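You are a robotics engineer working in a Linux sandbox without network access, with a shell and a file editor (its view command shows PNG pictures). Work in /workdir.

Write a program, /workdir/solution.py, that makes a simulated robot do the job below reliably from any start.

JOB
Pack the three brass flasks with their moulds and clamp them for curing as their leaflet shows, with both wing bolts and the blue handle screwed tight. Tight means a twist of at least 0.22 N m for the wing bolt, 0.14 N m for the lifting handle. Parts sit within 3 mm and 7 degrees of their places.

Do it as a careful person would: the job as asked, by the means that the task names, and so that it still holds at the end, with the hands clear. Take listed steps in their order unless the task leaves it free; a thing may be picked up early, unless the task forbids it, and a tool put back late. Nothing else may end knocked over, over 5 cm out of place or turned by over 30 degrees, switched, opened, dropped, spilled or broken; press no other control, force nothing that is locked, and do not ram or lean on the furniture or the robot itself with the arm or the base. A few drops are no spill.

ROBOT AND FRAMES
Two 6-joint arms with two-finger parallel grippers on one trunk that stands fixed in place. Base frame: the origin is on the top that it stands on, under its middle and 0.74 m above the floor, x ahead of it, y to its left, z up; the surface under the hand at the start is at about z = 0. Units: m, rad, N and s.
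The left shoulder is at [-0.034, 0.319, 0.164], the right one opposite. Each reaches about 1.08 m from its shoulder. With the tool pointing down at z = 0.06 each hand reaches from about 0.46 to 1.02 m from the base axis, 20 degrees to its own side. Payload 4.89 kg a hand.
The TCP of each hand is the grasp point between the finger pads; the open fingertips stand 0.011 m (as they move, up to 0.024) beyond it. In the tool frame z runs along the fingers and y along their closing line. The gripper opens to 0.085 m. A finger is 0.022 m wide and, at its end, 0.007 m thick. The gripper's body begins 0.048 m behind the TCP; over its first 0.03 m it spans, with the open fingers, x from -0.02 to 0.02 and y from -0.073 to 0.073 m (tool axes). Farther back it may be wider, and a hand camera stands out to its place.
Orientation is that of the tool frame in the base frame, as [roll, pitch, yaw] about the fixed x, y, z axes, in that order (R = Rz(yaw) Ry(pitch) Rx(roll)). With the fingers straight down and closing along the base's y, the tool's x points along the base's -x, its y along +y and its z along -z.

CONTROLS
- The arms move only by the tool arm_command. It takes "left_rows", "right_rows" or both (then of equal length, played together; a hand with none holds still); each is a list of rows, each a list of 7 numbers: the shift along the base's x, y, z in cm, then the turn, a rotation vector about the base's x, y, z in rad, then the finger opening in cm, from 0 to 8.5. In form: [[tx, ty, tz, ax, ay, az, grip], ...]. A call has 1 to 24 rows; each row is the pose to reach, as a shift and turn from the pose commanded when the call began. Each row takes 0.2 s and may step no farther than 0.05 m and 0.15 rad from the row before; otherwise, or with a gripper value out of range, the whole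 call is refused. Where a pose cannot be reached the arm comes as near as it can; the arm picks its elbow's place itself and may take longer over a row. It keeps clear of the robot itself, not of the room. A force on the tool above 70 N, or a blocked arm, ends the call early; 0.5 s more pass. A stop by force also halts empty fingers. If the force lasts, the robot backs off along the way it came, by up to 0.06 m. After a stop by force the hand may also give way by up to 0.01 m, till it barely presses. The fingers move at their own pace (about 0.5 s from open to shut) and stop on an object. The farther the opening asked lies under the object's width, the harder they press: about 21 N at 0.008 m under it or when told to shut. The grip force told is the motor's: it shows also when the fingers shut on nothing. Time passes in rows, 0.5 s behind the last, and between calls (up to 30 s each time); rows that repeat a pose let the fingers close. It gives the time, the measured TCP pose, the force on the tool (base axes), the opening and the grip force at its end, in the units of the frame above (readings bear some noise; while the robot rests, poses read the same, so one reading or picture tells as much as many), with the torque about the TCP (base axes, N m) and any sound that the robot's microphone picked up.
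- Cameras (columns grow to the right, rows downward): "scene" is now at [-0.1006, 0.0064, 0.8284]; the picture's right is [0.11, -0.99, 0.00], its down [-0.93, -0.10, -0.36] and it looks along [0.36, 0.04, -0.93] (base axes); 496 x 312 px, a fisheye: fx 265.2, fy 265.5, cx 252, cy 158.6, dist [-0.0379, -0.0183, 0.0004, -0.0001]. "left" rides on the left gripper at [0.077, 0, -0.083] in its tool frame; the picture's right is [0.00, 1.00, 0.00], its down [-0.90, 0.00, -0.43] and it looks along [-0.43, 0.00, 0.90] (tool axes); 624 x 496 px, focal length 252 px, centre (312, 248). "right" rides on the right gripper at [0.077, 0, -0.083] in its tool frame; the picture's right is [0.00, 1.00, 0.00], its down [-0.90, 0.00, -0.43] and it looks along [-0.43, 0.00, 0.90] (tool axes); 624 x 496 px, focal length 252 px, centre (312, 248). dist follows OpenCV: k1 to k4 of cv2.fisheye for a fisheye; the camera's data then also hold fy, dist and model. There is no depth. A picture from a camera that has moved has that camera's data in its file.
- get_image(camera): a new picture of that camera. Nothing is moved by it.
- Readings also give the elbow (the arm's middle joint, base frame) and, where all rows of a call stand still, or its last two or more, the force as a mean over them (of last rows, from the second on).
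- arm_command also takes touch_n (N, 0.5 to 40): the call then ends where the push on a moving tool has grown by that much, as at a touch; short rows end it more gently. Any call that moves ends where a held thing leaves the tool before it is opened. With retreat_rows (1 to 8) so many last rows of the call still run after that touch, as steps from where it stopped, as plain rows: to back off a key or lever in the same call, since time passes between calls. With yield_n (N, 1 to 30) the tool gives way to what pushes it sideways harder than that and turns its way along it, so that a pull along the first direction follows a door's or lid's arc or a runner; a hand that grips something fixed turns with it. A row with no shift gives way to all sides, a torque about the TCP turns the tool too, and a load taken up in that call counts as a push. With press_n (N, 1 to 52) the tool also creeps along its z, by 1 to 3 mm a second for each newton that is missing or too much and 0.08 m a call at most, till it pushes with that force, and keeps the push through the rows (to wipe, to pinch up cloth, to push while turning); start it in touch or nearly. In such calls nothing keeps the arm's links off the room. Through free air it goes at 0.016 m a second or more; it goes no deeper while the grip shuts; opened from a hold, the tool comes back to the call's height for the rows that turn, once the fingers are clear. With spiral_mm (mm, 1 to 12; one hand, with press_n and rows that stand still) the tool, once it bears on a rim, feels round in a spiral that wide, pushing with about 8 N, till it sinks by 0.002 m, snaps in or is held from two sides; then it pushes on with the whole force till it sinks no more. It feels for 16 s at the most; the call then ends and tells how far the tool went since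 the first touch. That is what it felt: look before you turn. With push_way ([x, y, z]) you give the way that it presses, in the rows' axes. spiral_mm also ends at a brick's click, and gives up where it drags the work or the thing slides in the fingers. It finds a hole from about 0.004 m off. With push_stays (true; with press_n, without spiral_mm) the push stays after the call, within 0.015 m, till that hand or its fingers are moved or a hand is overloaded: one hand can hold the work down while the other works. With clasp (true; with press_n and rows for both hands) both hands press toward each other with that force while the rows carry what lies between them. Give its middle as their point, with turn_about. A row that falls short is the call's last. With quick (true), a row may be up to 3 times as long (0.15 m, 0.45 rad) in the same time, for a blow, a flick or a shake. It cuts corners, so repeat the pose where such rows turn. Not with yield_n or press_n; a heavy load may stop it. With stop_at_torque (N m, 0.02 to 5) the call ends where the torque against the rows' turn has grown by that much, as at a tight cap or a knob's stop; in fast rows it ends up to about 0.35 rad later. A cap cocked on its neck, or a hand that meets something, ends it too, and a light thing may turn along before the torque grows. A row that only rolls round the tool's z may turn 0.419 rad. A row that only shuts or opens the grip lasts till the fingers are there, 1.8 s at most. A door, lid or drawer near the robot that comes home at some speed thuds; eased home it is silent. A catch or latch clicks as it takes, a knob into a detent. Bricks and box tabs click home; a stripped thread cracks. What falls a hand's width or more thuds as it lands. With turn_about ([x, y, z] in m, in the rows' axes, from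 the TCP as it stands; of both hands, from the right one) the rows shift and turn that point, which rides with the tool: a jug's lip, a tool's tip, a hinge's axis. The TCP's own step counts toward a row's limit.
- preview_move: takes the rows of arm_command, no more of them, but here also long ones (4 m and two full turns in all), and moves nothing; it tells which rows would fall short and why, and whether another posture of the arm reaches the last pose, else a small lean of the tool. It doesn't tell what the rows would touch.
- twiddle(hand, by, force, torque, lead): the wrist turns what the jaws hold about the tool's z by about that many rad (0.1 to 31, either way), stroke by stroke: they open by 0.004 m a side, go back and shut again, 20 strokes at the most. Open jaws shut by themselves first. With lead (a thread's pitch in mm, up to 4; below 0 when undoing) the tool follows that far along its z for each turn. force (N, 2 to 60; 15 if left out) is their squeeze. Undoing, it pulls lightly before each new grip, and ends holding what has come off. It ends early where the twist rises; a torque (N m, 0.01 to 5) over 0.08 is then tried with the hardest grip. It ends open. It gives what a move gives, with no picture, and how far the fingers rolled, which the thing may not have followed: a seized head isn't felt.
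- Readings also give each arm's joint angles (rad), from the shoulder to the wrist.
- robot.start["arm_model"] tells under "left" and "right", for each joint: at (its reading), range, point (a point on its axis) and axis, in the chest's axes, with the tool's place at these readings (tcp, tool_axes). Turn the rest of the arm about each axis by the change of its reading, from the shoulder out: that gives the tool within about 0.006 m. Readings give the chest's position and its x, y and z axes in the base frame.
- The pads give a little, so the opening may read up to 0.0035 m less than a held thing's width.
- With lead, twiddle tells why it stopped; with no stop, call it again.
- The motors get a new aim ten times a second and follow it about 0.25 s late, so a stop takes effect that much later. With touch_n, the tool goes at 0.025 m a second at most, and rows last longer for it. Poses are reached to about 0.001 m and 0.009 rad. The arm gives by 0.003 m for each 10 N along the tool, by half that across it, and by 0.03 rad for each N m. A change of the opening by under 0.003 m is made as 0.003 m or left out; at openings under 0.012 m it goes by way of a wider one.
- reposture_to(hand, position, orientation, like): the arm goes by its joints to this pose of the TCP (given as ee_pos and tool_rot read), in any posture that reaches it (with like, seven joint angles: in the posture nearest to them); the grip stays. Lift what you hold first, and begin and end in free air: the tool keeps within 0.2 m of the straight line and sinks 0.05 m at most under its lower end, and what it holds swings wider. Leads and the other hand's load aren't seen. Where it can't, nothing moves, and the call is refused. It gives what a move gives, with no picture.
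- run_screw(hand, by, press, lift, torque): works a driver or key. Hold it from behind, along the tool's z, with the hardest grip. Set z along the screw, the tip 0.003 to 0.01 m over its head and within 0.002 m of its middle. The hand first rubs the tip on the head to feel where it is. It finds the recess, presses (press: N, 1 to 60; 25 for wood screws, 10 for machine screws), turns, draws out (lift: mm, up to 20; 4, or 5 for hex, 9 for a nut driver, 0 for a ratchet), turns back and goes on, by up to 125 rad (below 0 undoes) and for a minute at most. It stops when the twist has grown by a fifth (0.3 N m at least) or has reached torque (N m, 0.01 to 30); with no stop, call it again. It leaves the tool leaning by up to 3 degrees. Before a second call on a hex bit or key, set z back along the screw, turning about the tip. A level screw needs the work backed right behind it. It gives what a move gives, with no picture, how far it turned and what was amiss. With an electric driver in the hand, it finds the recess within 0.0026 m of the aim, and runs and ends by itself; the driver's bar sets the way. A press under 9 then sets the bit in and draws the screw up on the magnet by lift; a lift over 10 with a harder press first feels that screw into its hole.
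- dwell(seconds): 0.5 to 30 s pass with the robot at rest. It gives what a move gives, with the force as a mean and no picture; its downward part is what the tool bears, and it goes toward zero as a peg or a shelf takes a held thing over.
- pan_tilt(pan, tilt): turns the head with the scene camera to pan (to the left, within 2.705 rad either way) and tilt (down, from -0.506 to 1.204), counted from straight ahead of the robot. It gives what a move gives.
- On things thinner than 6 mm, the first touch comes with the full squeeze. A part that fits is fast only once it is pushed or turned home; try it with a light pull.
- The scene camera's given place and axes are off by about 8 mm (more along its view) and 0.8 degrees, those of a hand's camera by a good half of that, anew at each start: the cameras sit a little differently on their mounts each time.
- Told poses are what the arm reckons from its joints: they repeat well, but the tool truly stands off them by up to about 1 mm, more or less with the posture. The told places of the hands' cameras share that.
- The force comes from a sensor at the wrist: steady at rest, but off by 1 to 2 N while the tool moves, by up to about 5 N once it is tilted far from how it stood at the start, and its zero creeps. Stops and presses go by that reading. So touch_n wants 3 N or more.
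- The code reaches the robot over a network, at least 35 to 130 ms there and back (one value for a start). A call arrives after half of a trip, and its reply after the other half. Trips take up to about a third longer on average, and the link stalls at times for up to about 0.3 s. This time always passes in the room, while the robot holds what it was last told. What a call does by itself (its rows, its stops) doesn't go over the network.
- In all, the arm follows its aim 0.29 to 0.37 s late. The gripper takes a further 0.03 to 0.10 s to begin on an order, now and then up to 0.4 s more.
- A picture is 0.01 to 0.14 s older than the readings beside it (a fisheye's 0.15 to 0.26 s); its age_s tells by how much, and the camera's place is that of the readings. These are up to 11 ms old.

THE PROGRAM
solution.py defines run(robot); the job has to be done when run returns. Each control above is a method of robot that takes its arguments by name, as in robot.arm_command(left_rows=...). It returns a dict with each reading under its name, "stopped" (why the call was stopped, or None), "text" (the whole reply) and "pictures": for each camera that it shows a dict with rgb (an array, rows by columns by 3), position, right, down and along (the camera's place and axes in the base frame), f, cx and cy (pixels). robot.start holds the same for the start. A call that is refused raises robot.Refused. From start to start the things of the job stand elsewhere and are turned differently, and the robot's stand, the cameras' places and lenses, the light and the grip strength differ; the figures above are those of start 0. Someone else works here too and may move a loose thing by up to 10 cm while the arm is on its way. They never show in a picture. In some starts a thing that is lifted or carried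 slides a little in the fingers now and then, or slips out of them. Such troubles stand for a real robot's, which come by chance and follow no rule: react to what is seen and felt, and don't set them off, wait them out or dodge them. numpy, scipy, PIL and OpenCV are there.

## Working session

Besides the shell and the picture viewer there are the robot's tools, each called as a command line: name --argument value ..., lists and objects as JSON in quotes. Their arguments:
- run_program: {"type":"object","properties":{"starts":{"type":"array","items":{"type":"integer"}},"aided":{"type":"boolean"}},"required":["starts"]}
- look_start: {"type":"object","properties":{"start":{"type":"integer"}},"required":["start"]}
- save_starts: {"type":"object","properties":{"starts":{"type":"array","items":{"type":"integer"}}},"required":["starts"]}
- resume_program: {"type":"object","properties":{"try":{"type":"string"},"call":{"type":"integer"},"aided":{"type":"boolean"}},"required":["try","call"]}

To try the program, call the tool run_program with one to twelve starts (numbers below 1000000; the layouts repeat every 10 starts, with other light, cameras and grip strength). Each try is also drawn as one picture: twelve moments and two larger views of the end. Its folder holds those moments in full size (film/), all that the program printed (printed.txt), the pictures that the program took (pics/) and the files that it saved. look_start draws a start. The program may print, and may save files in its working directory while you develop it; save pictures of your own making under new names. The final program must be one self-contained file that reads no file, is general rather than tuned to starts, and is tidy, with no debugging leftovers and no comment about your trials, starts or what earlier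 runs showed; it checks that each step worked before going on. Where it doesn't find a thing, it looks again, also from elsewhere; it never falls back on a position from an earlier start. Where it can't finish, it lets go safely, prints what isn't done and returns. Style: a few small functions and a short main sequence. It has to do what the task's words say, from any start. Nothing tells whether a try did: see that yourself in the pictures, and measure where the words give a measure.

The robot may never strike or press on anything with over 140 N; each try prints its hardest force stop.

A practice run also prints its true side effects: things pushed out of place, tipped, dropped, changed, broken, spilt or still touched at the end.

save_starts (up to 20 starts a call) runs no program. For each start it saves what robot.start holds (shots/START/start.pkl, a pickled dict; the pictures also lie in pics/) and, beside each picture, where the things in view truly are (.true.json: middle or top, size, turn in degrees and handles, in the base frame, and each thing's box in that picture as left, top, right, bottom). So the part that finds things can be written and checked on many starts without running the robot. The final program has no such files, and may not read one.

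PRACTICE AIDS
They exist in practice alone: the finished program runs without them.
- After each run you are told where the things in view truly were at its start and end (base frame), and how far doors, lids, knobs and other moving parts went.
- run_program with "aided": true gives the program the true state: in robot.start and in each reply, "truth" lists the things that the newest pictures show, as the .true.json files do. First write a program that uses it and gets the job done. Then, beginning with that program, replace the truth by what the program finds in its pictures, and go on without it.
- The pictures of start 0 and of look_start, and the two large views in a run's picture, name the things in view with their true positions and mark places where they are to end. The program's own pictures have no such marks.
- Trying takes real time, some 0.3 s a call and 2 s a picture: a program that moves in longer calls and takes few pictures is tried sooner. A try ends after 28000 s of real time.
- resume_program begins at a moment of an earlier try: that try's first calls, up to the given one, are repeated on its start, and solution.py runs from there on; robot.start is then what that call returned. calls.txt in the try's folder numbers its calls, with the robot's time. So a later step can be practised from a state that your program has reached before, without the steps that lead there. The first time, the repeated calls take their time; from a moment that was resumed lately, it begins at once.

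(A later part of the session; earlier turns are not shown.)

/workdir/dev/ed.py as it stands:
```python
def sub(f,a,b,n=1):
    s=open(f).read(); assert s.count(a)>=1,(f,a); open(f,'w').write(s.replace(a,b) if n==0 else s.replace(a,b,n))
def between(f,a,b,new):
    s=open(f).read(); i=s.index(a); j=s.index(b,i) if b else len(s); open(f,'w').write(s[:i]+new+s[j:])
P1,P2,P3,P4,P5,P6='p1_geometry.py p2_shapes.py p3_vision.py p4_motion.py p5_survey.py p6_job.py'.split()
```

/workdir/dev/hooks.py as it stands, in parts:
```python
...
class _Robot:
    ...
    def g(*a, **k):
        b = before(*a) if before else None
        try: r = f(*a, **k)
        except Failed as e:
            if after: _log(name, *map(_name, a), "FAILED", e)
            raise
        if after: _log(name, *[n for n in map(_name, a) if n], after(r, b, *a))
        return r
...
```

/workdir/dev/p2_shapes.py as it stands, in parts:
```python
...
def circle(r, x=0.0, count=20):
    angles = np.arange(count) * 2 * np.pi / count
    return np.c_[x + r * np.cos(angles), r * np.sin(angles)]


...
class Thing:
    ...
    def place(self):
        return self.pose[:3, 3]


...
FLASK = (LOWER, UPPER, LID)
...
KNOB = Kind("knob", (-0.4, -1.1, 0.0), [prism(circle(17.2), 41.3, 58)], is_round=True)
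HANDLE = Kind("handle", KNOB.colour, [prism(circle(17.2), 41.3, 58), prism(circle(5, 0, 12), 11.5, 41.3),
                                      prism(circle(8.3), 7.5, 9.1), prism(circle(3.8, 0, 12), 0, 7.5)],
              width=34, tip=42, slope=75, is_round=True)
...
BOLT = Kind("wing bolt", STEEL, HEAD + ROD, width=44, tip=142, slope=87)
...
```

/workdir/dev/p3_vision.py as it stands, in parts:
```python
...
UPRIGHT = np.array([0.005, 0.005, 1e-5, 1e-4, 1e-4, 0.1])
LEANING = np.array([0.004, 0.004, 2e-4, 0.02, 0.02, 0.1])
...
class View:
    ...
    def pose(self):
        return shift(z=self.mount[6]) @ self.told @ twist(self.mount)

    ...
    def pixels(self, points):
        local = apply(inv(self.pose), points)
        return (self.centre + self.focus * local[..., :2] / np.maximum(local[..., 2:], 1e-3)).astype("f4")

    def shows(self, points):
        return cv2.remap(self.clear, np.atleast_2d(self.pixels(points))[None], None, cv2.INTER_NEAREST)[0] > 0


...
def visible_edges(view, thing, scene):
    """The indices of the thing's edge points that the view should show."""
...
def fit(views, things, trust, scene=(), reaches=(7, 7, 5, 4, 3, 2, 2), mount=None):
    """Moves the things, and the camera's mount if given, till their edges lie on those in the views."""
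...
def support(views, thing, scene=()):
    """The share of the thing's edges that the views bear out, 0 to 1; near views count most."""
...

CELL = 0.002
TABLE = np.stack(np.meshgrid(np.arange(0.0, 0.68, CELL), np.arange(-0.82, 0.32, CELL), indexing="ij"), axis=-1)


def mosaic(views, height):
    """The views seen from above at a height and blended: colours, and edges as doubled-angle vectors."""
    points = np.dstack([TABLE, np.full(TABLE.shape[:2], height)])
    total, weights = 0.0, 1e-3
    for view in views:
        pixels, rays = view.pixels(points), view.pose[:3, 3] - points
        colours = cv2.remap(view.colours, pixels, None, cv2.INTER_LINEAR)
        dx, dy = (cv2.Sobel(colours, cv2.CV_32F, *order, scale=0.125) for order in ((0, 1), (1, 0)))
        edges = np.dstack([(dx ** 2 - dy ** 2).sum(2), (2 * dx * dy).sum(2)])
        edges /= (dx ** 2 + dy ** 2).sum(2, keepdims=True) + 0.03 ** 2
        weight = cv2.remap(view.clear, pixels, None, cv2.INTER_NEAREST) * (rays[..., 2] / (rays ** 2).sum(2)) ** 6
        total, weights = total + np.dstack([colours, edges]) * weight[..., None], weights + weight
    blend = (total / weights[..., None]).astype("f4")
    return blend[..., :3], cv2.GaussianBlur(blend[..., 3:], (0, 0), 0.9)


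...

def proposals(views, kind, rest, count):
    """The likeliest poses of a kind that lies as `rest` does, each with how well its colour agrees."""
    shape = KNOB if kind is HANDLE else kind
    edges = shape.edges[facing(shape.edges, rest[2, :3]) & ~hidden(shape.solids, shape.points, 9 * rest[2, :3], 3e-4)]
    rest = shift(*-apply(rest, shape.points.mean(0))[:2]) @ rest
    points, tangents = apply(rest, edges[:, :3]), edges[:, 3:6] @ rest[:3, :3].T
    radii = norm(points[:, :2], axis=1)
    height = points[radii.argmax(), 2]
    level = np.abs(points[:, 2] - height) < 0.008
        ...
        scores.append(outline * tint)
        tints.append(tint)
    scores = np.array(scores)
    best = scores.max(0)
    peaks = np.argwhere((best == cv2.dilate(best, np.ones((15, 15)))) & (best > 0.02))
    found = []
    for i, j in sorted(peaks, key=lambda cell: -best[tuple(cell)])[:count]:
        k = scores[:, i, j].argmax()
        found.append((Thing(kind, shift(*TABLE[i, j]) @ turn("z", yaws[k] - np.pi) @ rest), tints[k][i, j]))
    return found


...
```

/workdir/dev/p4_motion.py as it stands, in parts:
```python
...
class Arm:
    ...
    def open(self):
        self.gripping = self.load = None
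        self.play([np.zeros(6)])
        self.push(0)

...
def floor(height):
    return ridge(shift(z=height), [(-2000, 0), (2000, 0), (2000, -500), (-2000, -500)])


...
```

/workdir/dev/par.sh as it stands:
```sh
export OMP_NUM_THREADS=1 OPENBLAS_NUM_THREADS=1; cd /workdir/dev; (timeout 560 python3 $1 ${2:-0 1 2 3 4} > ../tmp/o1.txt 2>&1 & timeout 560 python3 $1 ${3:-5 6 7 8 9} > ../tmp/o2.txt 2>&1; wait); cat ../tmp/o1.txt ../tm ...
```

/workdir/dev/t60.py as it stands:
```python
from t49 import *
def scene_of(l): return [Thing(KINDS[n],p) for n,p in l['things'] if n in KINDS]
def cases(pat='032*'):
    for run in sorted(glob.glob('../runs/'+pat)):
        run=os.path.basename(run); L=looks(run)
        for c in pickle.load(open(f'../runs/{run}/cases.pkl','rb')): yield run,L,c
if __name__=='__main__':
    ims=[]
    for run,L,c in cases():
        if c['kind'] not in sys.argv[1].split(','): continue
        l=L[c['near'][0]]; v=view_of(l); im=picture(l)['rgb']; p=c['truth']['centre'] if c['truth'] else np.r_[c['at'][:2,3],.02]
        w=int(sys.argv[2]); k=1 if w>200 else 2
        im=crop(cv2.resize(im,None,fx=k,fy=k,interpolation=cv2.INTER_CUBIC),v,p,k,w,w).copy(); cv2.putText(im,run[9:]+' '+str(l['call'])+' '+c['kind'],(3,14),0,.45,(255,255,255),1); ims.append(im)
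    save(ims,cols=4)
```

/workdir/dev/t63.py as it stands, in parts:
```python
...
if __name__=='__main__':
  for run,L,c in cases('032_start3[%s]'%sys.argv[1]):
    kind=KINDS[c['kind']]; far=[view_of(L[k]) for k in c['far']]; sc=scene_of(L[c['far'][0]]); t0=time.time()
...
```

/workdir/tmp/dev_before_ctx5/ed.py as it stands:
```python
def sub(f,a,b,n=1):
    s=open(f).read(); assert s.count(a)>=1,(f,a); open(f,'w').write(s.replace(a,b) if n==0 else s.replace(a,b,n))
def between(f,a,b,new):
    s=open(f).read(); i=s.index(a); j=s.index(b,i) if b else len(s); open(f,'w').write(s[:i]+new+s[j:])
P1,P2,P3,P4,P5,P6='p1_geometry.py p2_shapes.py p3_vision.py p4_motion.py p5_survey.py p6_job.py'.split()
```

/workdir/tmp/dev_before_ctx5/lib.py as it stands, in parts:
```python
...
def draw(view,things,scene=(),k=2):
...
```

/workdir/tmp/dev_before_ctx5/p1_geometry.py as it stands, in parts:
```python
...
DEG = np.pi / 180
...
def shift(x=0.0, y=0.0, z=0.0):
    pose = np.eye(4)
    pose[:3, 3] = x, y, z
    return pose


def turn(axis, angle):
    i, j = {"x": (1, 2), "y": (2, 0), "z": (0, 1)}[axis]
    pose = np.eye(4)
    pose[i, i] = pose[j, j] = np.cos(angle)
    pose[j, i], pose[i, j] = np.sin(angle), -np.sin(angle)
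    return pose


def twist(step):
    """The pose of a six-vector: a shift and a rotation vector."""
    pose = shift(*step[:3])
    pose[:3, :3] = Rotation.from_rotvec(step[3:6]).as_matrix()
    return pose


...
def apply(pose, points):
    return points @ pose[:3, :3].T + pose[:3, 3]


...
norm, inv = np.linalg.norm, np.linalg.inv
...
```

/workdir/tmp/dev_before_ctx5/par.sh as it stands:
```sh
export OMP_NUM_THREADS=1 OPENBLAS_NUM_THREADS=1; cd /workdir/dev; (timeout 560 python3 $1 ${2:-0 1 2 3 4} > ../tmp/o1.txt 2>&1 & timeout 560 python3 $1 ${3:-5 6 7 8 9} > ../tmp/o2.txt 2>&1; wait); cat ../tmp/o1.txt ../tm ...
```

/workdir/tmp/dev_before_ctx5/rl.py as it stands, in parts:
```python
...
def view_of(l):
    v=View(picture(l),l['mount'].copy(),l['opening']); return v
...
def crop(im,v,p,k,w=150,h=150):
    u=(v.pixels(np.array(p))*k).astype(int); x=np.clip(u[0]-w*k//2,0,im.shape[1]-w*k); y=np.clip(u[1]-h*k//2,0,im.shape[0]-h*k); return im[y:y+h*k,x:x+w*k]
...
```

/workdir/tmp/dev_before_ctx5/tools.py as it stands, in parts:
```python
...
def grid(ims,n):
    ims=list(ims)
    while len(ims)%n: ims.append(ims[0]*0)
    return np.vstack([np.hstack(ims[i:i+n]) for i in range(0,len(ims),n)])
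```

```bash
cd /workdir/dev; cat > e26.py <<'E'
from ed import *
between(P3,'CELL = 0.002','    total, weights =','''CELL = 0.002


def patch(x, y, width, length):
    """A grid of cells round a place on the table."""
    return np.dstack(np.meshgrid(x + np.arange(-width, width, 2 * CELL) / 2, y + np.arange(-length, length, 2 * CELL) / 2, indexing="ij"))


TABLE = patch(0.34, -0.25, 0.68, 1.14)


def mosaic(views, height, grid=TABLE):
    """The views seen from above at a height and blended: colours, and edges as doubled-angle vectors."""
    points = np.dstack([grid, np.full(grid.shape[:2], height)])
''')
sub(P3,"def proposals(views, kind, rest, count):","def proposals(views, kind, rest, count, grid=TABLE):")
sub(P3,"mosaic(views, height)\n    spread","mosaic(views, height, grid)\n    spread")
sub(P3,"shift(*TABLE[i, j])","shift(*grid[i, j])")
E
python3 e26.py; cat > t64.py <<'E'
from t60 import *
import lib
def attitudes(kind):
    turns=[np.eye(4),turn('y',kind.slope),turn('y',-kind.slope),turn('x',np.pi)]+[turn('x',np.pi/2),turn('x',-np.pi/2)]*(not kind.is_round)
    return [shift(z=-apply(t,kind.points)[:,2].min())@t for t in turns]
def overlap(thing,scene):
    P=thing.points[::3]; S=np.vstack([t.solids for t in scene])
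    return ((S[...,:3]@P.T+S[...,3:]).max(1).min(0)<.001).mean()
def mid(t): return t.points.mean(0)
TUMBLED=np.array([.006]*3+[.2]*3)
def sought(views,kind,place,size,heights,count,scene,leans=[np.zeros(6)],reaches=(5,4,3)):
    R=[]
    for (ai,rest),z in itertools.product(enumerate(attitudes(kind)),heights):
        for t0,tint in proposals(views,kind,shift(z=z)@rest,count,patch(*place[:2],size,size)):
            if overlap(t0,scene)>.7: continue
            for li,lean in enumerate(leans):
                m=mid(t0); t=Thing(kind,shift(*m)@twist(lean)@shift(*-m)@t0.pose)
                fit(views,[t],TUMBLED,scene if len(reaches)>3 else (),reaches=reaches); s=support(views,t,scene); o=overlap(t,scene)
                R.append(((s-o)*min(1,tint/.3)-.5*norm((mid(t)-place)[:2]),t,ai,z,li,s,o,tint))
    return sorted(R,key=lambda r:-r[0])
def show(R,p,n=3):
    out=[];seen=[]
    for r in R:
        if any(norm(mid(r[1])-mid(q))<.004 and r[1].pose[:3,2]@q.pose[:3,2]>.99 for q in seen): continue
        seen.append(r[1]); out.append('%.2f(s%.2f o%.2f c%.1f) a%d z%.0f l%d d%.0f t%.0f'%(r[0],r[5],r[6],r[7],r[2],r[3]*1000,r[4],norm((mid(r[1])-p)[:2])*1000,np.arccos(r[1].pose[2,2])/DEG))
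        if len(out)==n: break
    return ' | '.join(out)
LEANS=[np.zeros(6)]+[np.r_[0,0,0,x,y,0]*.3 for x,y in circle(1,count=4)]
if __name__=='__main__':
  last=None; ims=[]; res={}
  for run,L,c in cases('032_start3[%s]'%sys.argv[1]):
    if run!=last: extra=[]; last=run
    kind=KINDS[c['kind']]; far=[view_of(L[k]) for k in c['far']]; near=[view_of(L[k]) for k in c['near']]; sc=scene_of(L[c['far'][0]])+extra; t0=time.time()
    for t in sc:
        if t not in extra: fit(far,[t],LEANING if t.kind is BOLT else UPRIGHT,sc)
    p=np.array(c['truth']['centre']) if c['truth'] else c['at'][:3,3]
    R=sought(far,kind,c['at'][:3,3],.6,(0,.017,.034),6 if kind in FLASK or kind is BOLT else 3,sc); t1=time.time()
    print(run[9:],c['kind'],c['truth'] and c['truth']['tilt'],'far %.0fs'%(t1-t0),show(R,p))
    b=R[0][1]; z=max(b.points[:,2].min(),0)
    N=sought(near+far*(not c['truth']),kind,mid(b),.06+2*np.ptp(kind.points,axis=0).max()*.6,{0,z},1,sc,LEANS,(9,7,5,4,3,2,2))
    print('       near %.0fs'%(time.time()-t1),show(N,p),flush=True)
    t=N[0][1]; extra.append(t); res[run,c['near'][0]]=(kind.name,t.pose,[(x.kind.name,x.pose) for x in sc])
    v=max(near+far,key=lambda v:len(visible_edges(v,t,sc))/norm(v.pose[:3,3]-mid(t))); im=crop(draw(v,[t],sc,2),v,mid(t),2,150,150).copy(); cv2.putText(im,run[9:]+' '+c['kind'],(3,14),0,.45,(255,255,255),1); ims.append(im)
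  pickle.dump((ims,res),open('../tmp/f%s.pkl'%sys.argv[1],'wb'))
E
bash par.sh t64.py 012 34
```

```text
30 spring 90 far 3s 0.51(s0.61 o0.00 c0.8) a0 z17 l0 d97 t12 | 0.51(s0.61 o0.00 c0.8) a3 z17 l0 d97 t168 | 0.46(s0.57 o0.00 c0.8) a3 z0 l0 d103 t173
       near 0s 0.01(s0.16 o0.08 c0.1) a0 z13 l3 d49 t2 | 0.00(s0.15 o0.08 c0.1) a3 z13 l3 d49 t178 | -0.02(s0.06 o0.05 c0.1) a0 z13 l0 d47 t6
31 pink mould 90 far 8s 0.50(s0.51 o0.00 c0.8) a4 z0 l0 d3 t90 | 0.42(s0.43 o0.00 c0.8) a5 z0 l0 d3 t90 | 0.42(s0.43 o0.00 c0.4) a3 z34 l0 d13 t175
       near 2s 0.56(s0.56 o0.00 c0.9) a4 z0 l4 d1 t91 | 0.52(s0.52 o0.00 c0.9) a5 z0 l0 d5 t88 | 0.39(s0.39 o0.00 c0.5) a3 z0 l0 d6 t174
31 spring 90 far 3s 0.54(s0.63 o0.00 c0.7) a3 z17 l0 d202 t169 | 0.54(s0.63 o0.00 c0.7) a0 z17 l0 d202 t11 | 0.50(s0.59 o0.00 c0.7) a0 z34 l0 d198 t16
       near 0s 0.08(s0.19 o0.00 c0.1) a1 z0 l2 d204 t55 | 0.07(s0.19 o0.00 c0.1) a2 z0 l2 d204 t125 | 0.04(s0.13 o0.00 c0.1) a2 z0 l4 d203 t65
31 blue mould 160 far 8s 0.44(s0.47 o0.00 c0.9) a0 z0 l0 d2 t10 | 0.43(s0.46 o0.00 c0.9) a3 z0 l0 d3 t172 | 0.41(s0.44 o0.00 c0.9) a0 z17 l0 d4 t11
       near 2s 0.67(s0.68 o0.00 c0.8) a3 z0 l0 d1 t164 | 0.66(s0.67 o0.00 c0.8) a3 z0 l3 d1 t157 | 0.57(s0.57 o0.00 c0.8) a0 z0 l4 d1 t22
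31 handle None far 4s 0.67(s0.71 o0.00 c0.4) a3 z0 l0 d85 t180 | 0.52(s0.56 o0.00 c0.3) a2 z0 l0 d84 t75 | 0.50(s0.55 o0.00 c0.3) a2 z17 l0 d106 t71
       near 5s 0.66(s0.66 o0.00 c0.5) a3 z1 l0 d85 t180 | 0.51(s0.51 o0.00 c0.5) a3 z1 l2 d85 t170 | 0.46(s0.46 o0.00 c0.5) a3 z1 l4 d85 t166
31 wing bolt None far 16s 0.44(s0.57 o0.02 c0.8) a4 z0 l0 d217 t88 | 0.42(s0.55 o0.00 c0.7) a1 z34 l0 d248 t90 | 0.41(s0.54 o0.00 c0.8) a5 z17 l0 d256 t89
       near 9s 0.62(s0.65 o0.00 c0.7) a1 z1 l2 d270 t90 | 0.52(s0.53 o0.00 c0.8) a4 z0 l4 d205 t93 | 0.44(s0.48 o0.00 c0.7) a5 z0 l0 d284 t91
31 pressure plate 16 far 15s 0.63(s0.64 o0.00 c0.7) a0 z17 l0 d1 t14 | 0.55(s0.58 o0.01 c0.8) a3 z17 l0 d0 t164 | 0.51(s0.52 o0.00 c0.7) a0 z34 l0 d4 t8
       near 8s 0.60(s0.60 o0.00 c0.5) a0 z9 l1 d1 t17 | 0.54(s0.54 o0.00 c0.5) a3 z9 l1 d3 t162 | 0.43(s0.44 o0.01 c0.5) a0 z0 l1 d5 t15
32 lid 21 far 15s 0.36(s0.40 o0.00 c0.6) a0 z34 l0 d82 t1 | 0.35(s0.36 o0.00 c0.6) a3 z34 l0 d11 t177 | 0.34(s0.38 o0.00 c0.6) a3 z34 l0 d84 t178
       near 4s 0.29(s0.30 o0.00 c0.5) a3 z31 l4 d89 t160 | 0.29(s0.29 o0.00 c0.5) a0 z31 l0 d89 t2 | 0.28(s0.29 o0.00 c0.5) a3 z31 l0 d89 t176
32 lower half 10 far 14s 0.66(s0.69 o0.03 c0.8) a0 z0 l0 d1 t3 | 0.57(s0.59 o0.02 c0.7) a0 z17 l0 d1 t1 | 0.56(s0.60 o0.03 c0.8) a3 z0 l0 d1 t176
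       near 6s 0.62(s0.65 o0.03 c0.8) a3 z0 l0 d1 t170 | 0.45(s0.47 o0.03 c0.9) a0 z0 l0 d0 t5 | 0.42(s0.43 o0.00 c0.9) a0 z0 l3 d0 t16
32 spring 90 far 3s 0.70(s0.73 o0.00 c0.5) a1 z0 l0 d1 t90 | 0.69(s0.72 o0.00 c0.5) a2 z0 l0 d1 t90 | 0.51(s0.59 o0.00 c0.7) a0 z17 l0 d205 t12
       near 1s 0.72(s0.72 o0.00 c0.4) a1 z0 l0 d1 t91 | 0.71(s0.71 o0.00 c0.4) a2 z0 l3 d1 t90 | 0.52(s0.52 o0.00 c0.5) a3 z0 l1 d0 t167
32 blue mould 21 far 8s 0.37(s0.37 o0.00 c0.5) a0 z34 l0 d4 t6 | 0.34(s0.34 o0.00 c0.5) a3 z34 l0 d10 t176 | 0.29(s0.30 o0.00 c0.4) a5 z34 l0 d17 t89
       near 4s 0.33(s0.33 o0.00 c0.5) a3 z26 l4 d12 t163 | 0.30(s0.31 o0.00 c0.5) a0 z26 l4 d11 t17 | 0.28(s0.29 o0.00 c0.5) a0 z26 l0 d10 t8
32 handle None far 4s 0.45(s0.52 o0.00 c0.3) a2 z17 l0 d154 t71 | 0.35(s0.47 o0.00 c0.3) a2 z34 l0 d147 t75 | 0.30(s0.41 o0.00 c0.3) a1 z34 l0 d183 t74
       near 3s 0.42(s0.45 o0.00 c0.4) a1 z0 l3 d200 t59 | 0.41(s0.42 o0.00 c0.3) a3 z16 l4 d182 t158 | 0.40(s0.42 o0.00 c0.4) a1 z0 l4 d200 t78
33 lower half 154 far 15s 0.40(s0.40 o0.00 c0.5) a3 z17 l0 d8 t175 | 0.37(s0.47 o0.08 c0.6) a3 z0 l0 d3 t175 | 0.31(s0.31 o0.00 c0.8) a2 z0 l0 d7 t69
       near 6s 0.61(s0.62 o0.01 c0.7) a3 z0 l3 d1 t154 | 0.40(s0.40 o0.00 c0.6) a3 z11 l4 d5 t158 | 0.38(s0.39 o0.00 c0.6) a3 z11 l3 d5 t157
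33 spring 90 far 3s 0.49(s0.52 o0.00 c0.7) a0 z0 l0 d2 t16 | 0.48(s0.52 o0.00 c0.7) a3 z0 l0 d2 t164 | 0.46(s0.57 o0.00 c0.8) a3 z0 l0 d290 t171
       near 1s 0.42(s0.43 o0.00 c0.6) a3 z0 l4 d2 t156 | 0.42(s0.42 o0.00 c0.6) a0 z0 l4 d1 t25 | 0.31(s0.32 o0.00 c0.5) a1 z0 l1 d4 t109
33 handle None far 4s 0.29(s0.42 o0.00 c0.3) a1 z34 l0 d237 t73 | 0.28(s0.43 o0.00 c0.3) a2 z17 l0 d206 t71 | 0.27(s0.39 o0.00 c0.3) a2 z17 l0 d215 t76
       near 3s 0.43(s0.44 o0.00 c0.3) a1 z32 l4 d242 t82 | 0.39(s0.40 o0.00 c0.3) a1 z32 l2 d239 t71 | 0.37(s0.37 o0.00 c0.3) a1 z32 l1 d237 t91
33 lid 27 far 14s 0.54(s0.61 o0.05 c0.8) a0 z17 l0 d2 t10 | 0.50(s0.64 o0.13 c0.9) a0 z0 l0 d2 t14 | 0.36(s0.42 o0.04 c0.8) a3 z17 l0 d1 t176
       near 6s 0.71(s0.73 o0.01 c0.7) a0 z7 l4 d1 t25 | 0.35(s0.38 o0.02 c0.7) a0 z7 l1 d0 t18 | 0.30(s0.43 o0.13 c0.7) a0 z7 l0 d1 t9
33 wing bolt 87 far 16s 0.39(s0.43 o0.00 c0.6) a2 z0 l0 d9 t87 | 0.32(s0.37 o0.00 c0.7) a5 z0 l0 d33 t90 | 0.30(s0.36 o0.00 c0.9) a4 z17 l0 d192 t91
       near 7s 0.40(s0.40 o0.00 c0.6) a2 z1 l3 d6 t96 | 0.35(s0.37 o0.00 c0.6) a1 z1 l0 d32 t86 | 0.34(s0.34 o0.00 c0.7) a5 z0 l3 d11 t98
34 lid 180 far 15s 0.63(s0.69 o0.04 c0.9) a3 z0 l0 d1 t178 | 0.57(s0.64 o0.05 c0.9) a0 z0 l0 d0 t1 | 0.44(s0.47 o0.02 c0.7) a3 z17 l0 d1 t176
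       near 3s 0.66(s0.70 o0.04 c0.8) a3 z0 l0 d0 t179 | 0.58(s0.64 o0.05 c0.8) a0 z0 l0 d0 t0 | 0.25(s0.26 o0.00 c0.6) a2 z0 l3 d15 t82
34 spring 90 far 3s 0.54(s0.70 o0.00 c0.7) a0 z34 l0 d379 t16 | 0.54(s0.70 o0.00 c0.7) a3 z34 l0 d379 t164 | 0.45(s0.62 o0.00 c0.7) a0 z17 l0 d385 t11
       near 0s 0.38(s0.41 o0.00 c0.3) a2 z0 l4 d339 t75 | 0.37(s0.39 o0.00 c0.3) a1 z0 l4 d339 t105 | 0.35(s0.37 o0.00 c0.3) a1 z0 l3 d339 t77
34 yellow mould 180 far 9s 0.77(s0.79 o0.00 c0.8) a3 z17 l0 d2 t179 | 0.71(s0.73 o0.00 c1.0) a0 z0 l0 d1 t2 | 0.45(s0.47 o0.00 c0.4) a0 z34 l0 d82 t9
       near 4s 0.73(s0.73 o0.00 c0.9) a3 z8 l1 d1 t177 | 0.71(s0.71 o0.00 c0.9) a3 z0 l2 d1 t175 | 0.69(s0.69 o0.00 c1.0) a0 z8 l0 d1 t1
34 handle None far 4s 0.40(s0.52 o0.00 c0.3) a2 z17 l0 d236 t71 | 0.27(s0.41 o0.00 c0.4) a1 z17 l0 d277 t72 | 0.27(s0.37 o0.04 c0.3) a3 z17 l0 d123 t179
       near 2s 0.51(s0.56 o0.00 c0.3) a2 z19 l1 d236 t62 | 0.47(s0.49 o0.00 c0.3) a1 z19 l2 d276 t63 | 0.47(s0.51 o0.00 c0.3) a2 z19 l0 d235 t69
```

```bash
cd /workdir/dev; cat > t65.py <<'E'
from t60 import *
import lib
def attitudes(kind):
    turns=[np.eye(4),turn('y',kind.slope),turn('y',-kind.slope),turn('x',np.pi)]+[turn('x',np.pi/2),turn('x',-np.pi/2)]*(not kind.is_round and kind is not BOLT)
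    return [shift(z=-apply(t,kind.points)[:,2].min())@t for t in turns]
def mid(t): return t.points.mean(0)
def likeness(colours,kind):
    spread = np.r_[0.5, [0.12 + 0.22 * norm(kind.colour[1:])] * 2]
    return np.exp(-0.5 * (((colours - kind.colour) / spread) ** 2).sum(-1))
def tint_of(views,thing,scene):
    P=(KNOB if thing.kind is HANDLE else thing.kind).points[::4]; P=apply(thing.pose,P.mean(0)+.85*(P-P.mean(0)))
    return np.median([likeness(cv2.remap(v.colours,v.pixels(P)[None],None,cv2.INTER_LINEAR)[0][v.shows(P)],thing.kind).mean() for v in views if v.shows(P).mean()>.5] or [0])
def rate(views,t,sc):
    S=np.vstack([[floor(0)],*(o.solids for o in sc)]); P=t.points[::2]; g=(S[...,:3]@P.T+S[...,3:]).max(1).min(0)
    s=support(views,t,sc); o=(g<-.0005).mean(); o2=np.mean(cdist(P,np.vstack([x.points for x in sc])).min(1)<.002); f=max(g.min()-.003,0); c=tint_of(views,t,sc)
    return (s-o-o2-20*f)*min(1,c/.3),s,o+o2,f*1000,c
TUMBLED=np.array([.006]*3+[.2]*3)
def kicked(t,k): m=mid(t); return Thing(t.kind,shift(*m)@twist(k)@shift(*-m)@t.pose)
def sought(views,kind,place,size,heights,count,sc):
    R=[]
    for (ai,rest),z in itertools.product(enumerate(attitudes(kind)),heights):
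        for t,tint in proposals(views,kind,shift(z=z)@rest,count,patch(*place[:2],size,size)):
            fit(views,[t],TUMBLED,(),reaches=(5,4,3)); r=rate(views,t,sc); R.append((r[0]-.5*norm((mid(t)-place)[:2]),t,ai,*r[1:]))
    return sorted(R,key=lambda r:-r[0])
KICKS=np.random.default_rng(0).normal(size=(30,6))
def polish(views,r,sc):
    size=norm(r[1].points-mid(r[1]),axis=1).max()
    for k in KICKS:
        t=kicked(r[1],k*np.repeat([.004,.009/size],3)); fit(views,[t],TUMBLED,sc,reaches=(7,5,4,3,2,2)); q=rate(views,t,sc)
        if q[0]>r[0]: r=(q[0],t,r[2],*q[1:])
    return r
def show(R,p,n=3):
    out=[];seen=[]
    for r in R:
        if any(norm(mid(r[1])-mid(q))<.004 and r[1].pose[:3,2]@q.pose[:3,2]>.99 for q in seen): continue
        seen.append(r[1]); out.append('%.2f(s%.2f o%.2f f%.0f c%.1f) a%d d%.0f t%.0f'%(r[0],*r[3:],r[2],norm((mid(r[1])-p)[:2])*1000,np.arccos(r[1].pose[2,2])/DEG))
        if len(out)==n: break
    return ' | '.join(out)
if __name__=='__main__':
  last=None; ims=[]; res={}
  for run,L,c in cases('032_start3[%s]'%sys.argv[1]):
    if run!=last: extra=[]; last=run
    kind=KINDS[c['kind']]; far=[view_of(L[k]) for k in c['far']]; near=[view_of(L[k]) for k in c['near']]; sc=scene_of(L[c['far'][0]])+extra; t0=time.time()
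    for t in sc:
        if t not in extra: fit(far,[t],LEANING if t.kind is BOLT else UPRIGHT,sc)
    p=np.array(c['truth']['centre']) if c['truth'] else c['at'][:3,3]
    R=sought(far,kind,c['at'][:3,3],.5,(0,.017,.034),6 if kind in FLASK or kind is BOLT else 3,sc); t1=time.time()
    print(run[9:],c['kind'],c['truth'] and c['truth']['tilt'],'far %.0fs'%(t1-t0),show(R,p))
    b=min(R[:8],key=lambda r:norm(mid(r[1])-p)>.02)[1]; z=max(b.points[:,2].min(),0); V=near if c['truth'] else sorted(near+far,key=lambda v:-len(visible_edges(v,b,sc))/norm(v.pose[:3,3]-mid(b)))[:4]
    N=sought(V,kind,mid(b),.04+np.ptp(kind.points,axis=0).max(),{0,z},1,sc)
    N=sorted((polish(V,r,sc) for r in {r[2]:r for r in N[::-1]}.values()),key=lambda r:-r[0])
    print('       near %.0fs'%(time.time()-t1),show(N,p),flush=True)
    t=N[0][1]; extra.append(t); res[run,c['near'][0]]=(kind.name,t.pose,[(x.kind.name,x.pose) for x in sc])
    v=max(near+far,key=lambda v:len(visible_edges(v,t,sc))/norm(v.pose[:3,3]-mid(t))); im=crop(draw(v,[t],sc,2),v,mid(t),2,150,150).copy(); cv2.putText(im,run[9:]+' '+c['kind'],(3,14),0,.45,(255,255,255),1); ims.append(im)
    pickle.dump((ims,res),open('../tmp/f%s.pkl'%sys.argv[1],'wb'))
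E
bash par.sh t65.py 012 34
```

```text
30 spring 90 far 3s 0.44(s0.57 o0.03 f0 c0.5) a3 d103 t173 | 0.43(s0.57 o0.04 f0 c0.5) a0 d103 t7 | 0.30(s0.61 o0.00 f10 c0.4) a3 d97 t168
       near 3s 0.71(s0.73 o0.02 f0 c0.7) a2 d0 t86 | 0.31(s0.33 o0.02 f0 c0.5) a1 d8 t150 | -0.11(s0.90 o1.01 f0 c0.6) a3 d29 t180
31 pink mould 90 far 8s 0.49(s0.51 o0.02 f0 c0.9) a4 d3 t90 | 0.34(s0.35 o0.00 f0 c0.5) a3 d3 t178 | 0.33(s0.37 o0.02 f0 c0.6) a1 d14 t66
       near 10s 0.52(s0.53 o0.01 f0 c0.8) a4 d1 t93 | 0.45(s0.55 o0.10 f0 c0.8) a5 d5 t88 | 0.44(s0.47 o0.00 f2 c0.7) a3 d1 t168
31 spring 90 far 3s 0.46(s0.58 o0.02 f0 c0.4) a0 d205 t6 | 0.45(s0.58 o0.03 f0 c0.4) a3 d205 t174 | 0.34(s0.47 o0.00 f0 c0.8) a3 d303 t170
       near 4s 0.63(s0.63 o0.00 f0 c0.6) a2 d1 t86 | 0.63(s0.64 o0.02 f0 c0.6) a1 d1 t96 | -0.08(s0.92 o1.00 f0 c0.7) a0 d33 t1
31 blue mould 160 far 8s 0.40(s0.47 o0.04 f0 c0.9) a0 d2 t10 | 0.37(s0.46 o0.06 f0 c0.9) a3 d3 t172 | 0.32(s0.44 o0.00 f5 c0.9) a0 d4 t11
       near 10s 0.76(s0.76 o0.00 f0 c0.9) a0 d2 t21 | 0.69(s0.69 o0.00 f0 c0.9) a3 d1 t156 | 0.31(s0.31 o0.00 f0 c0.5) a2 d29 t110
31 handle None far 4s 0.67(s0.71 o0.00 f0 c0.5) a3 d85 t180 | 0.42(s0.47 o0.01 f0 c0.4) a3 d86 t178 | 0.40(s0.46 o0.00 f0 c0.3) a2 d125 t79
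       near 7s 0.64(s0.64 o0.00 f0 c0.6) a3 d85 t180 | 0.41(s0.42 o0.00 f0 c0.5) a1 d98 t74 | 0.38(s0.38 o0.00 f0 c0.4) a2 d81 t75
31 wing bolt None far 11s 0.38(s0.50 o0.03 f0 c0.8) a2 d189 t85 | 0.33(s0.43 o0.00 f0 c0.7) a1 d194 t88 | 0.32(s0.43 o0.02 f0 c0.8) a1 d189 t89
       near 9s 0.69(s0.70 o0.02 f0 c0.8) a1 d215 t90 | 0.49(s0.49 o0.00 f0 c0.8) a2 d201 t91 | 0.44(s0.44 o0.00 f0 c0.8) a0 d193 t25
31 pressure plate 16 far 13s 0.62(s0.64 o0.01 f0 c0.8) a0 d1 t14 | 0.56(s0.58 o0.00 f0 c0.8) a3 d0 t164 | 0.43(s0.52 o0.00 f4 c0.8) a0 d4 t8
       near 18s 0.46(s0.51 o0.04 f0 c0.7) a3 d2 t160 | 0.46(s0.50 o0.04 f0 c0.7) a0 d2 t21 | 0.39(s0.39 o0.00 f0 c0.3) a1 d97 t82
32 lid 21 far 15s 0.31(s0.32 o0.00 f0 c0.6) a2 d6 t68 | 0.31(s0.33 o0.00 f0 c0.3) a5 d33 t90 | 0.29(s0.32 o0.03 f0 c0.8) a1 d5 t71
       near 12s 0.81(s0.81 o0.00 f0 c0.9) a0 d0 t21 | 0.35(s0.35 o0.00 f0 c0.8) a3 d3 t164 | 0.32(s0.32 o0.00 f0 c0.7) a1 d10 t40
32 lower half 10 far 14s 0.65(s0.69 o0.04 f0 c0.8) a0 d1 t3 | 0.58(s0.59 o0.01 f0 c0.9) a0 d1 t1 | 0.55(s0.60 o0.05 f0 c0.9) a3 d1 t176
       near 15s 0.58(s0.64 o0.06 f0 c0.8) a3 d1 t170 | 0.49(s0.52 o0.03 f0 c0.8) a0 d1 t5 | 0.32(s0.33 o0.00 f0 c0.6) a5 d4 t81
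32 spring 90 far 3s 0.70(s0.73 o0.00 f0 c0.6) a1 d1 t90 | 0.69(s0.72 o0.00 f0 c0.6) a2 d1 t90 | 0.40(s0.55 o0.07 f0 c0.4) a3 d207 t174
       near 4s 0.69(s0.69 o0.00 f0 c0.6) a2 d1 t90 | 0.69(s0.69 o0.00 f0 c0.6) a1 d1 t90
32 blue mould 21 far 8s 0.28(s0.29 o0.00 f0 c0.4) a4 d16 t89 | 0.27(s0.37 o0.00 f5 c0.8) a0 d4 t6 | 0.24(s0.38 o0.13 f0 c0.9) a0 d1 t5
       near 11s 0.36(s0.36 o0.00 f0 c0.6) a3 d7 t153 | 0.29(s0.29 o0.00 f0 c0.5) a5 d26 t57 | 0.28(s0.28 o0.00 f0 c0.5) a4 d22 t120
32 handle None far 4s 0.28(s0.38 o0.01 f0 c0.3) a1 d187 t79 | 0.25(s0.39 o0.00 f0 c0.3) a2 d174 t74 | 0.23(s0.44 o0.03 f0 c0.2) a0 d155 t4
       near 6s 0.44(s0.45 o0.00 f0 c0.3) a3 d202 t155 | 0.43(s0.46 o0.00 f0 c0.3) a2 d189 t60 | 0.42(s0.42 o0.00 f0 c0.3) a1 d201 t99
33 lower half 154 far 15s 0.40(s0.40 o0.00 f0 c0.7) a3 d8 t175 | 0.38(s0.47 o0.08 f0 c0.8) a3 d3 t175 | 0.31(s0.31 o0.00 f0 c0.7) a2 d7 t69
       near 14s 0.62(s0.62 o0.01 f0 c0.9) a3 d1 t154 | 0.28(s0.29 o0.00 f0 c0.8) a0 d3 t9 | 0.25(s0.25 o0.00 f0 c0.6) a1 d24 t44
33 spring 90 far 3s 0.48(s0.52 o0.01 f0 c0.7) a0 d2 t16 | 0.46(s0.52 o0.02 f0 c0.7) a3 d2 t164 | 0.40(s0.57 o0.06 f0 c0.4) a3 d290 t171
       near 4s 0.68(s0.68 o0.00 f0 c0.7) a3 d0 t93 | 0.65(s0.65 o0.00 f0 c0.7) a0 d0 t89
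33 handle None far 4s 0.24(s0.34 o0.02 f0 c0.5) a2 d138 t79 | 0.22(s0.37 o0.00 f2 c0.4) a2 d211 t75 | 0.20(s0.29 o0.02 f0 c0.5) a1 d141 t79
       near 7s 0.32(s0.32 o0.00 f0 c0.4) a1 d139 t104 | 0.31(s0.31 o0.00 f0 c0.5) a3 d123 t148 | 0.27(s0.27 o0.00 f0 c0.3) a2 d115 t50
33 lid 27 far 14s 0.56(s0.62 o0.04 f0 c0.9) a0 d2 t10 | 0.49(s0.64 o0.13 f0 c0.9) a0 d2 t14 | 0.37(s0.43 o0.04 f0 c0.9) a3 d1 t176
       near 14s 0.60(s0.61 o0.02 f0 c0.9) a0 d1 t22 | 0.31(s0.34 o0.03 f0 c0.8) a3 d3 t159 | 0.27(s0.27 o0.00 f0 c0.4) a2 d9 t20
33 wing bolt 87 far 10s 0.39(s0.43 o0.00 f0 c0.7) a2 d9 t87 | 0.25(s0.33 o0.00 f3 c0.8) a2 d8 t87 | 0.24(s0.32 o0.01 f0 c0.9) a2 d186 t90
       near 11s 0.42(s0.47 o0.05 f0 c0.7) a2 d3 t94 | 0.34(s0.36 o0.02 f0 c0.8) a1 d34 t87 | 0.26(s0.26 o0.00 f0 c0.7) a3 d8 t174
34 lid 180 far 15s 0.65(s0.69 o0.03 f0 c0.9) a3 d1 t178 | 0.41(s0.47 o0.05 f0 c0.9) a3 d1 t176 | 0.34(s0.64 o0.28 f0 c0.9) a0 d0 t1
       near 13s 0.69(s0.70 o0.01 f0 c0.9) a3 d0 t178 | 0.36(s0.64 o0.28 f0 c0.9) a0 d0 t0 | 0.29(s0.29 o0.00 f0 c0.5) a5 d34 t52
34 spring 90 far 3s 0.38(s0.44 o0.00 f2 c0.5) a3 d5 t171 | 0.38(s0.44 o0.00 f2 c0.5) a0 d5 t9 | 0.22(s0.27 o0.00 f1 c0.5) a2 d4 t86
       near 4s 0.76(s0.76 o0.00 f0 c0.6) a0 d1 t91 | 0.75(s0.76 o0.01 f0 c0.6) a3 d1 t89
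34 yellow mould 180 far 8s 0.72(s0.75 o0.00 f0 c0.9) a3 d1 t173 | 0.62(s0.73 o0.00 f5 c1.0) a0 d1 t2 | 0.42(s0.47 o0.00 f1 c0.5) a0 d82 t9
       near 11s 0.66(s0.70 o0.00 f2 c0.9) a3 d1 t175 | 0.59(s0.70 o0.00 f5 c0.9) a0 d1 t1 | 0.30(s0.30 o0.00 f0 c0.6) a5 d14 t61
34 handle None far 4s 0.27(s0.37 o0.04 f0 c0.4) a3 d123 t179 | 0.26(s0.31 o0.00 f0 c0.4) a2 d103 t74 | 0.22(s0.29 o0.00 f0 c0.4) a1 d126 t77
       near 7s 0.38(s0.46 o0.02 f0 c0.3) a0 d126 t2 | 0.38(s0.39 o0.02 f0 c0.4) a1 d142 t90 | 0.37(s0.38 o0.01 f0 c0.4) a3 d116 t156
```

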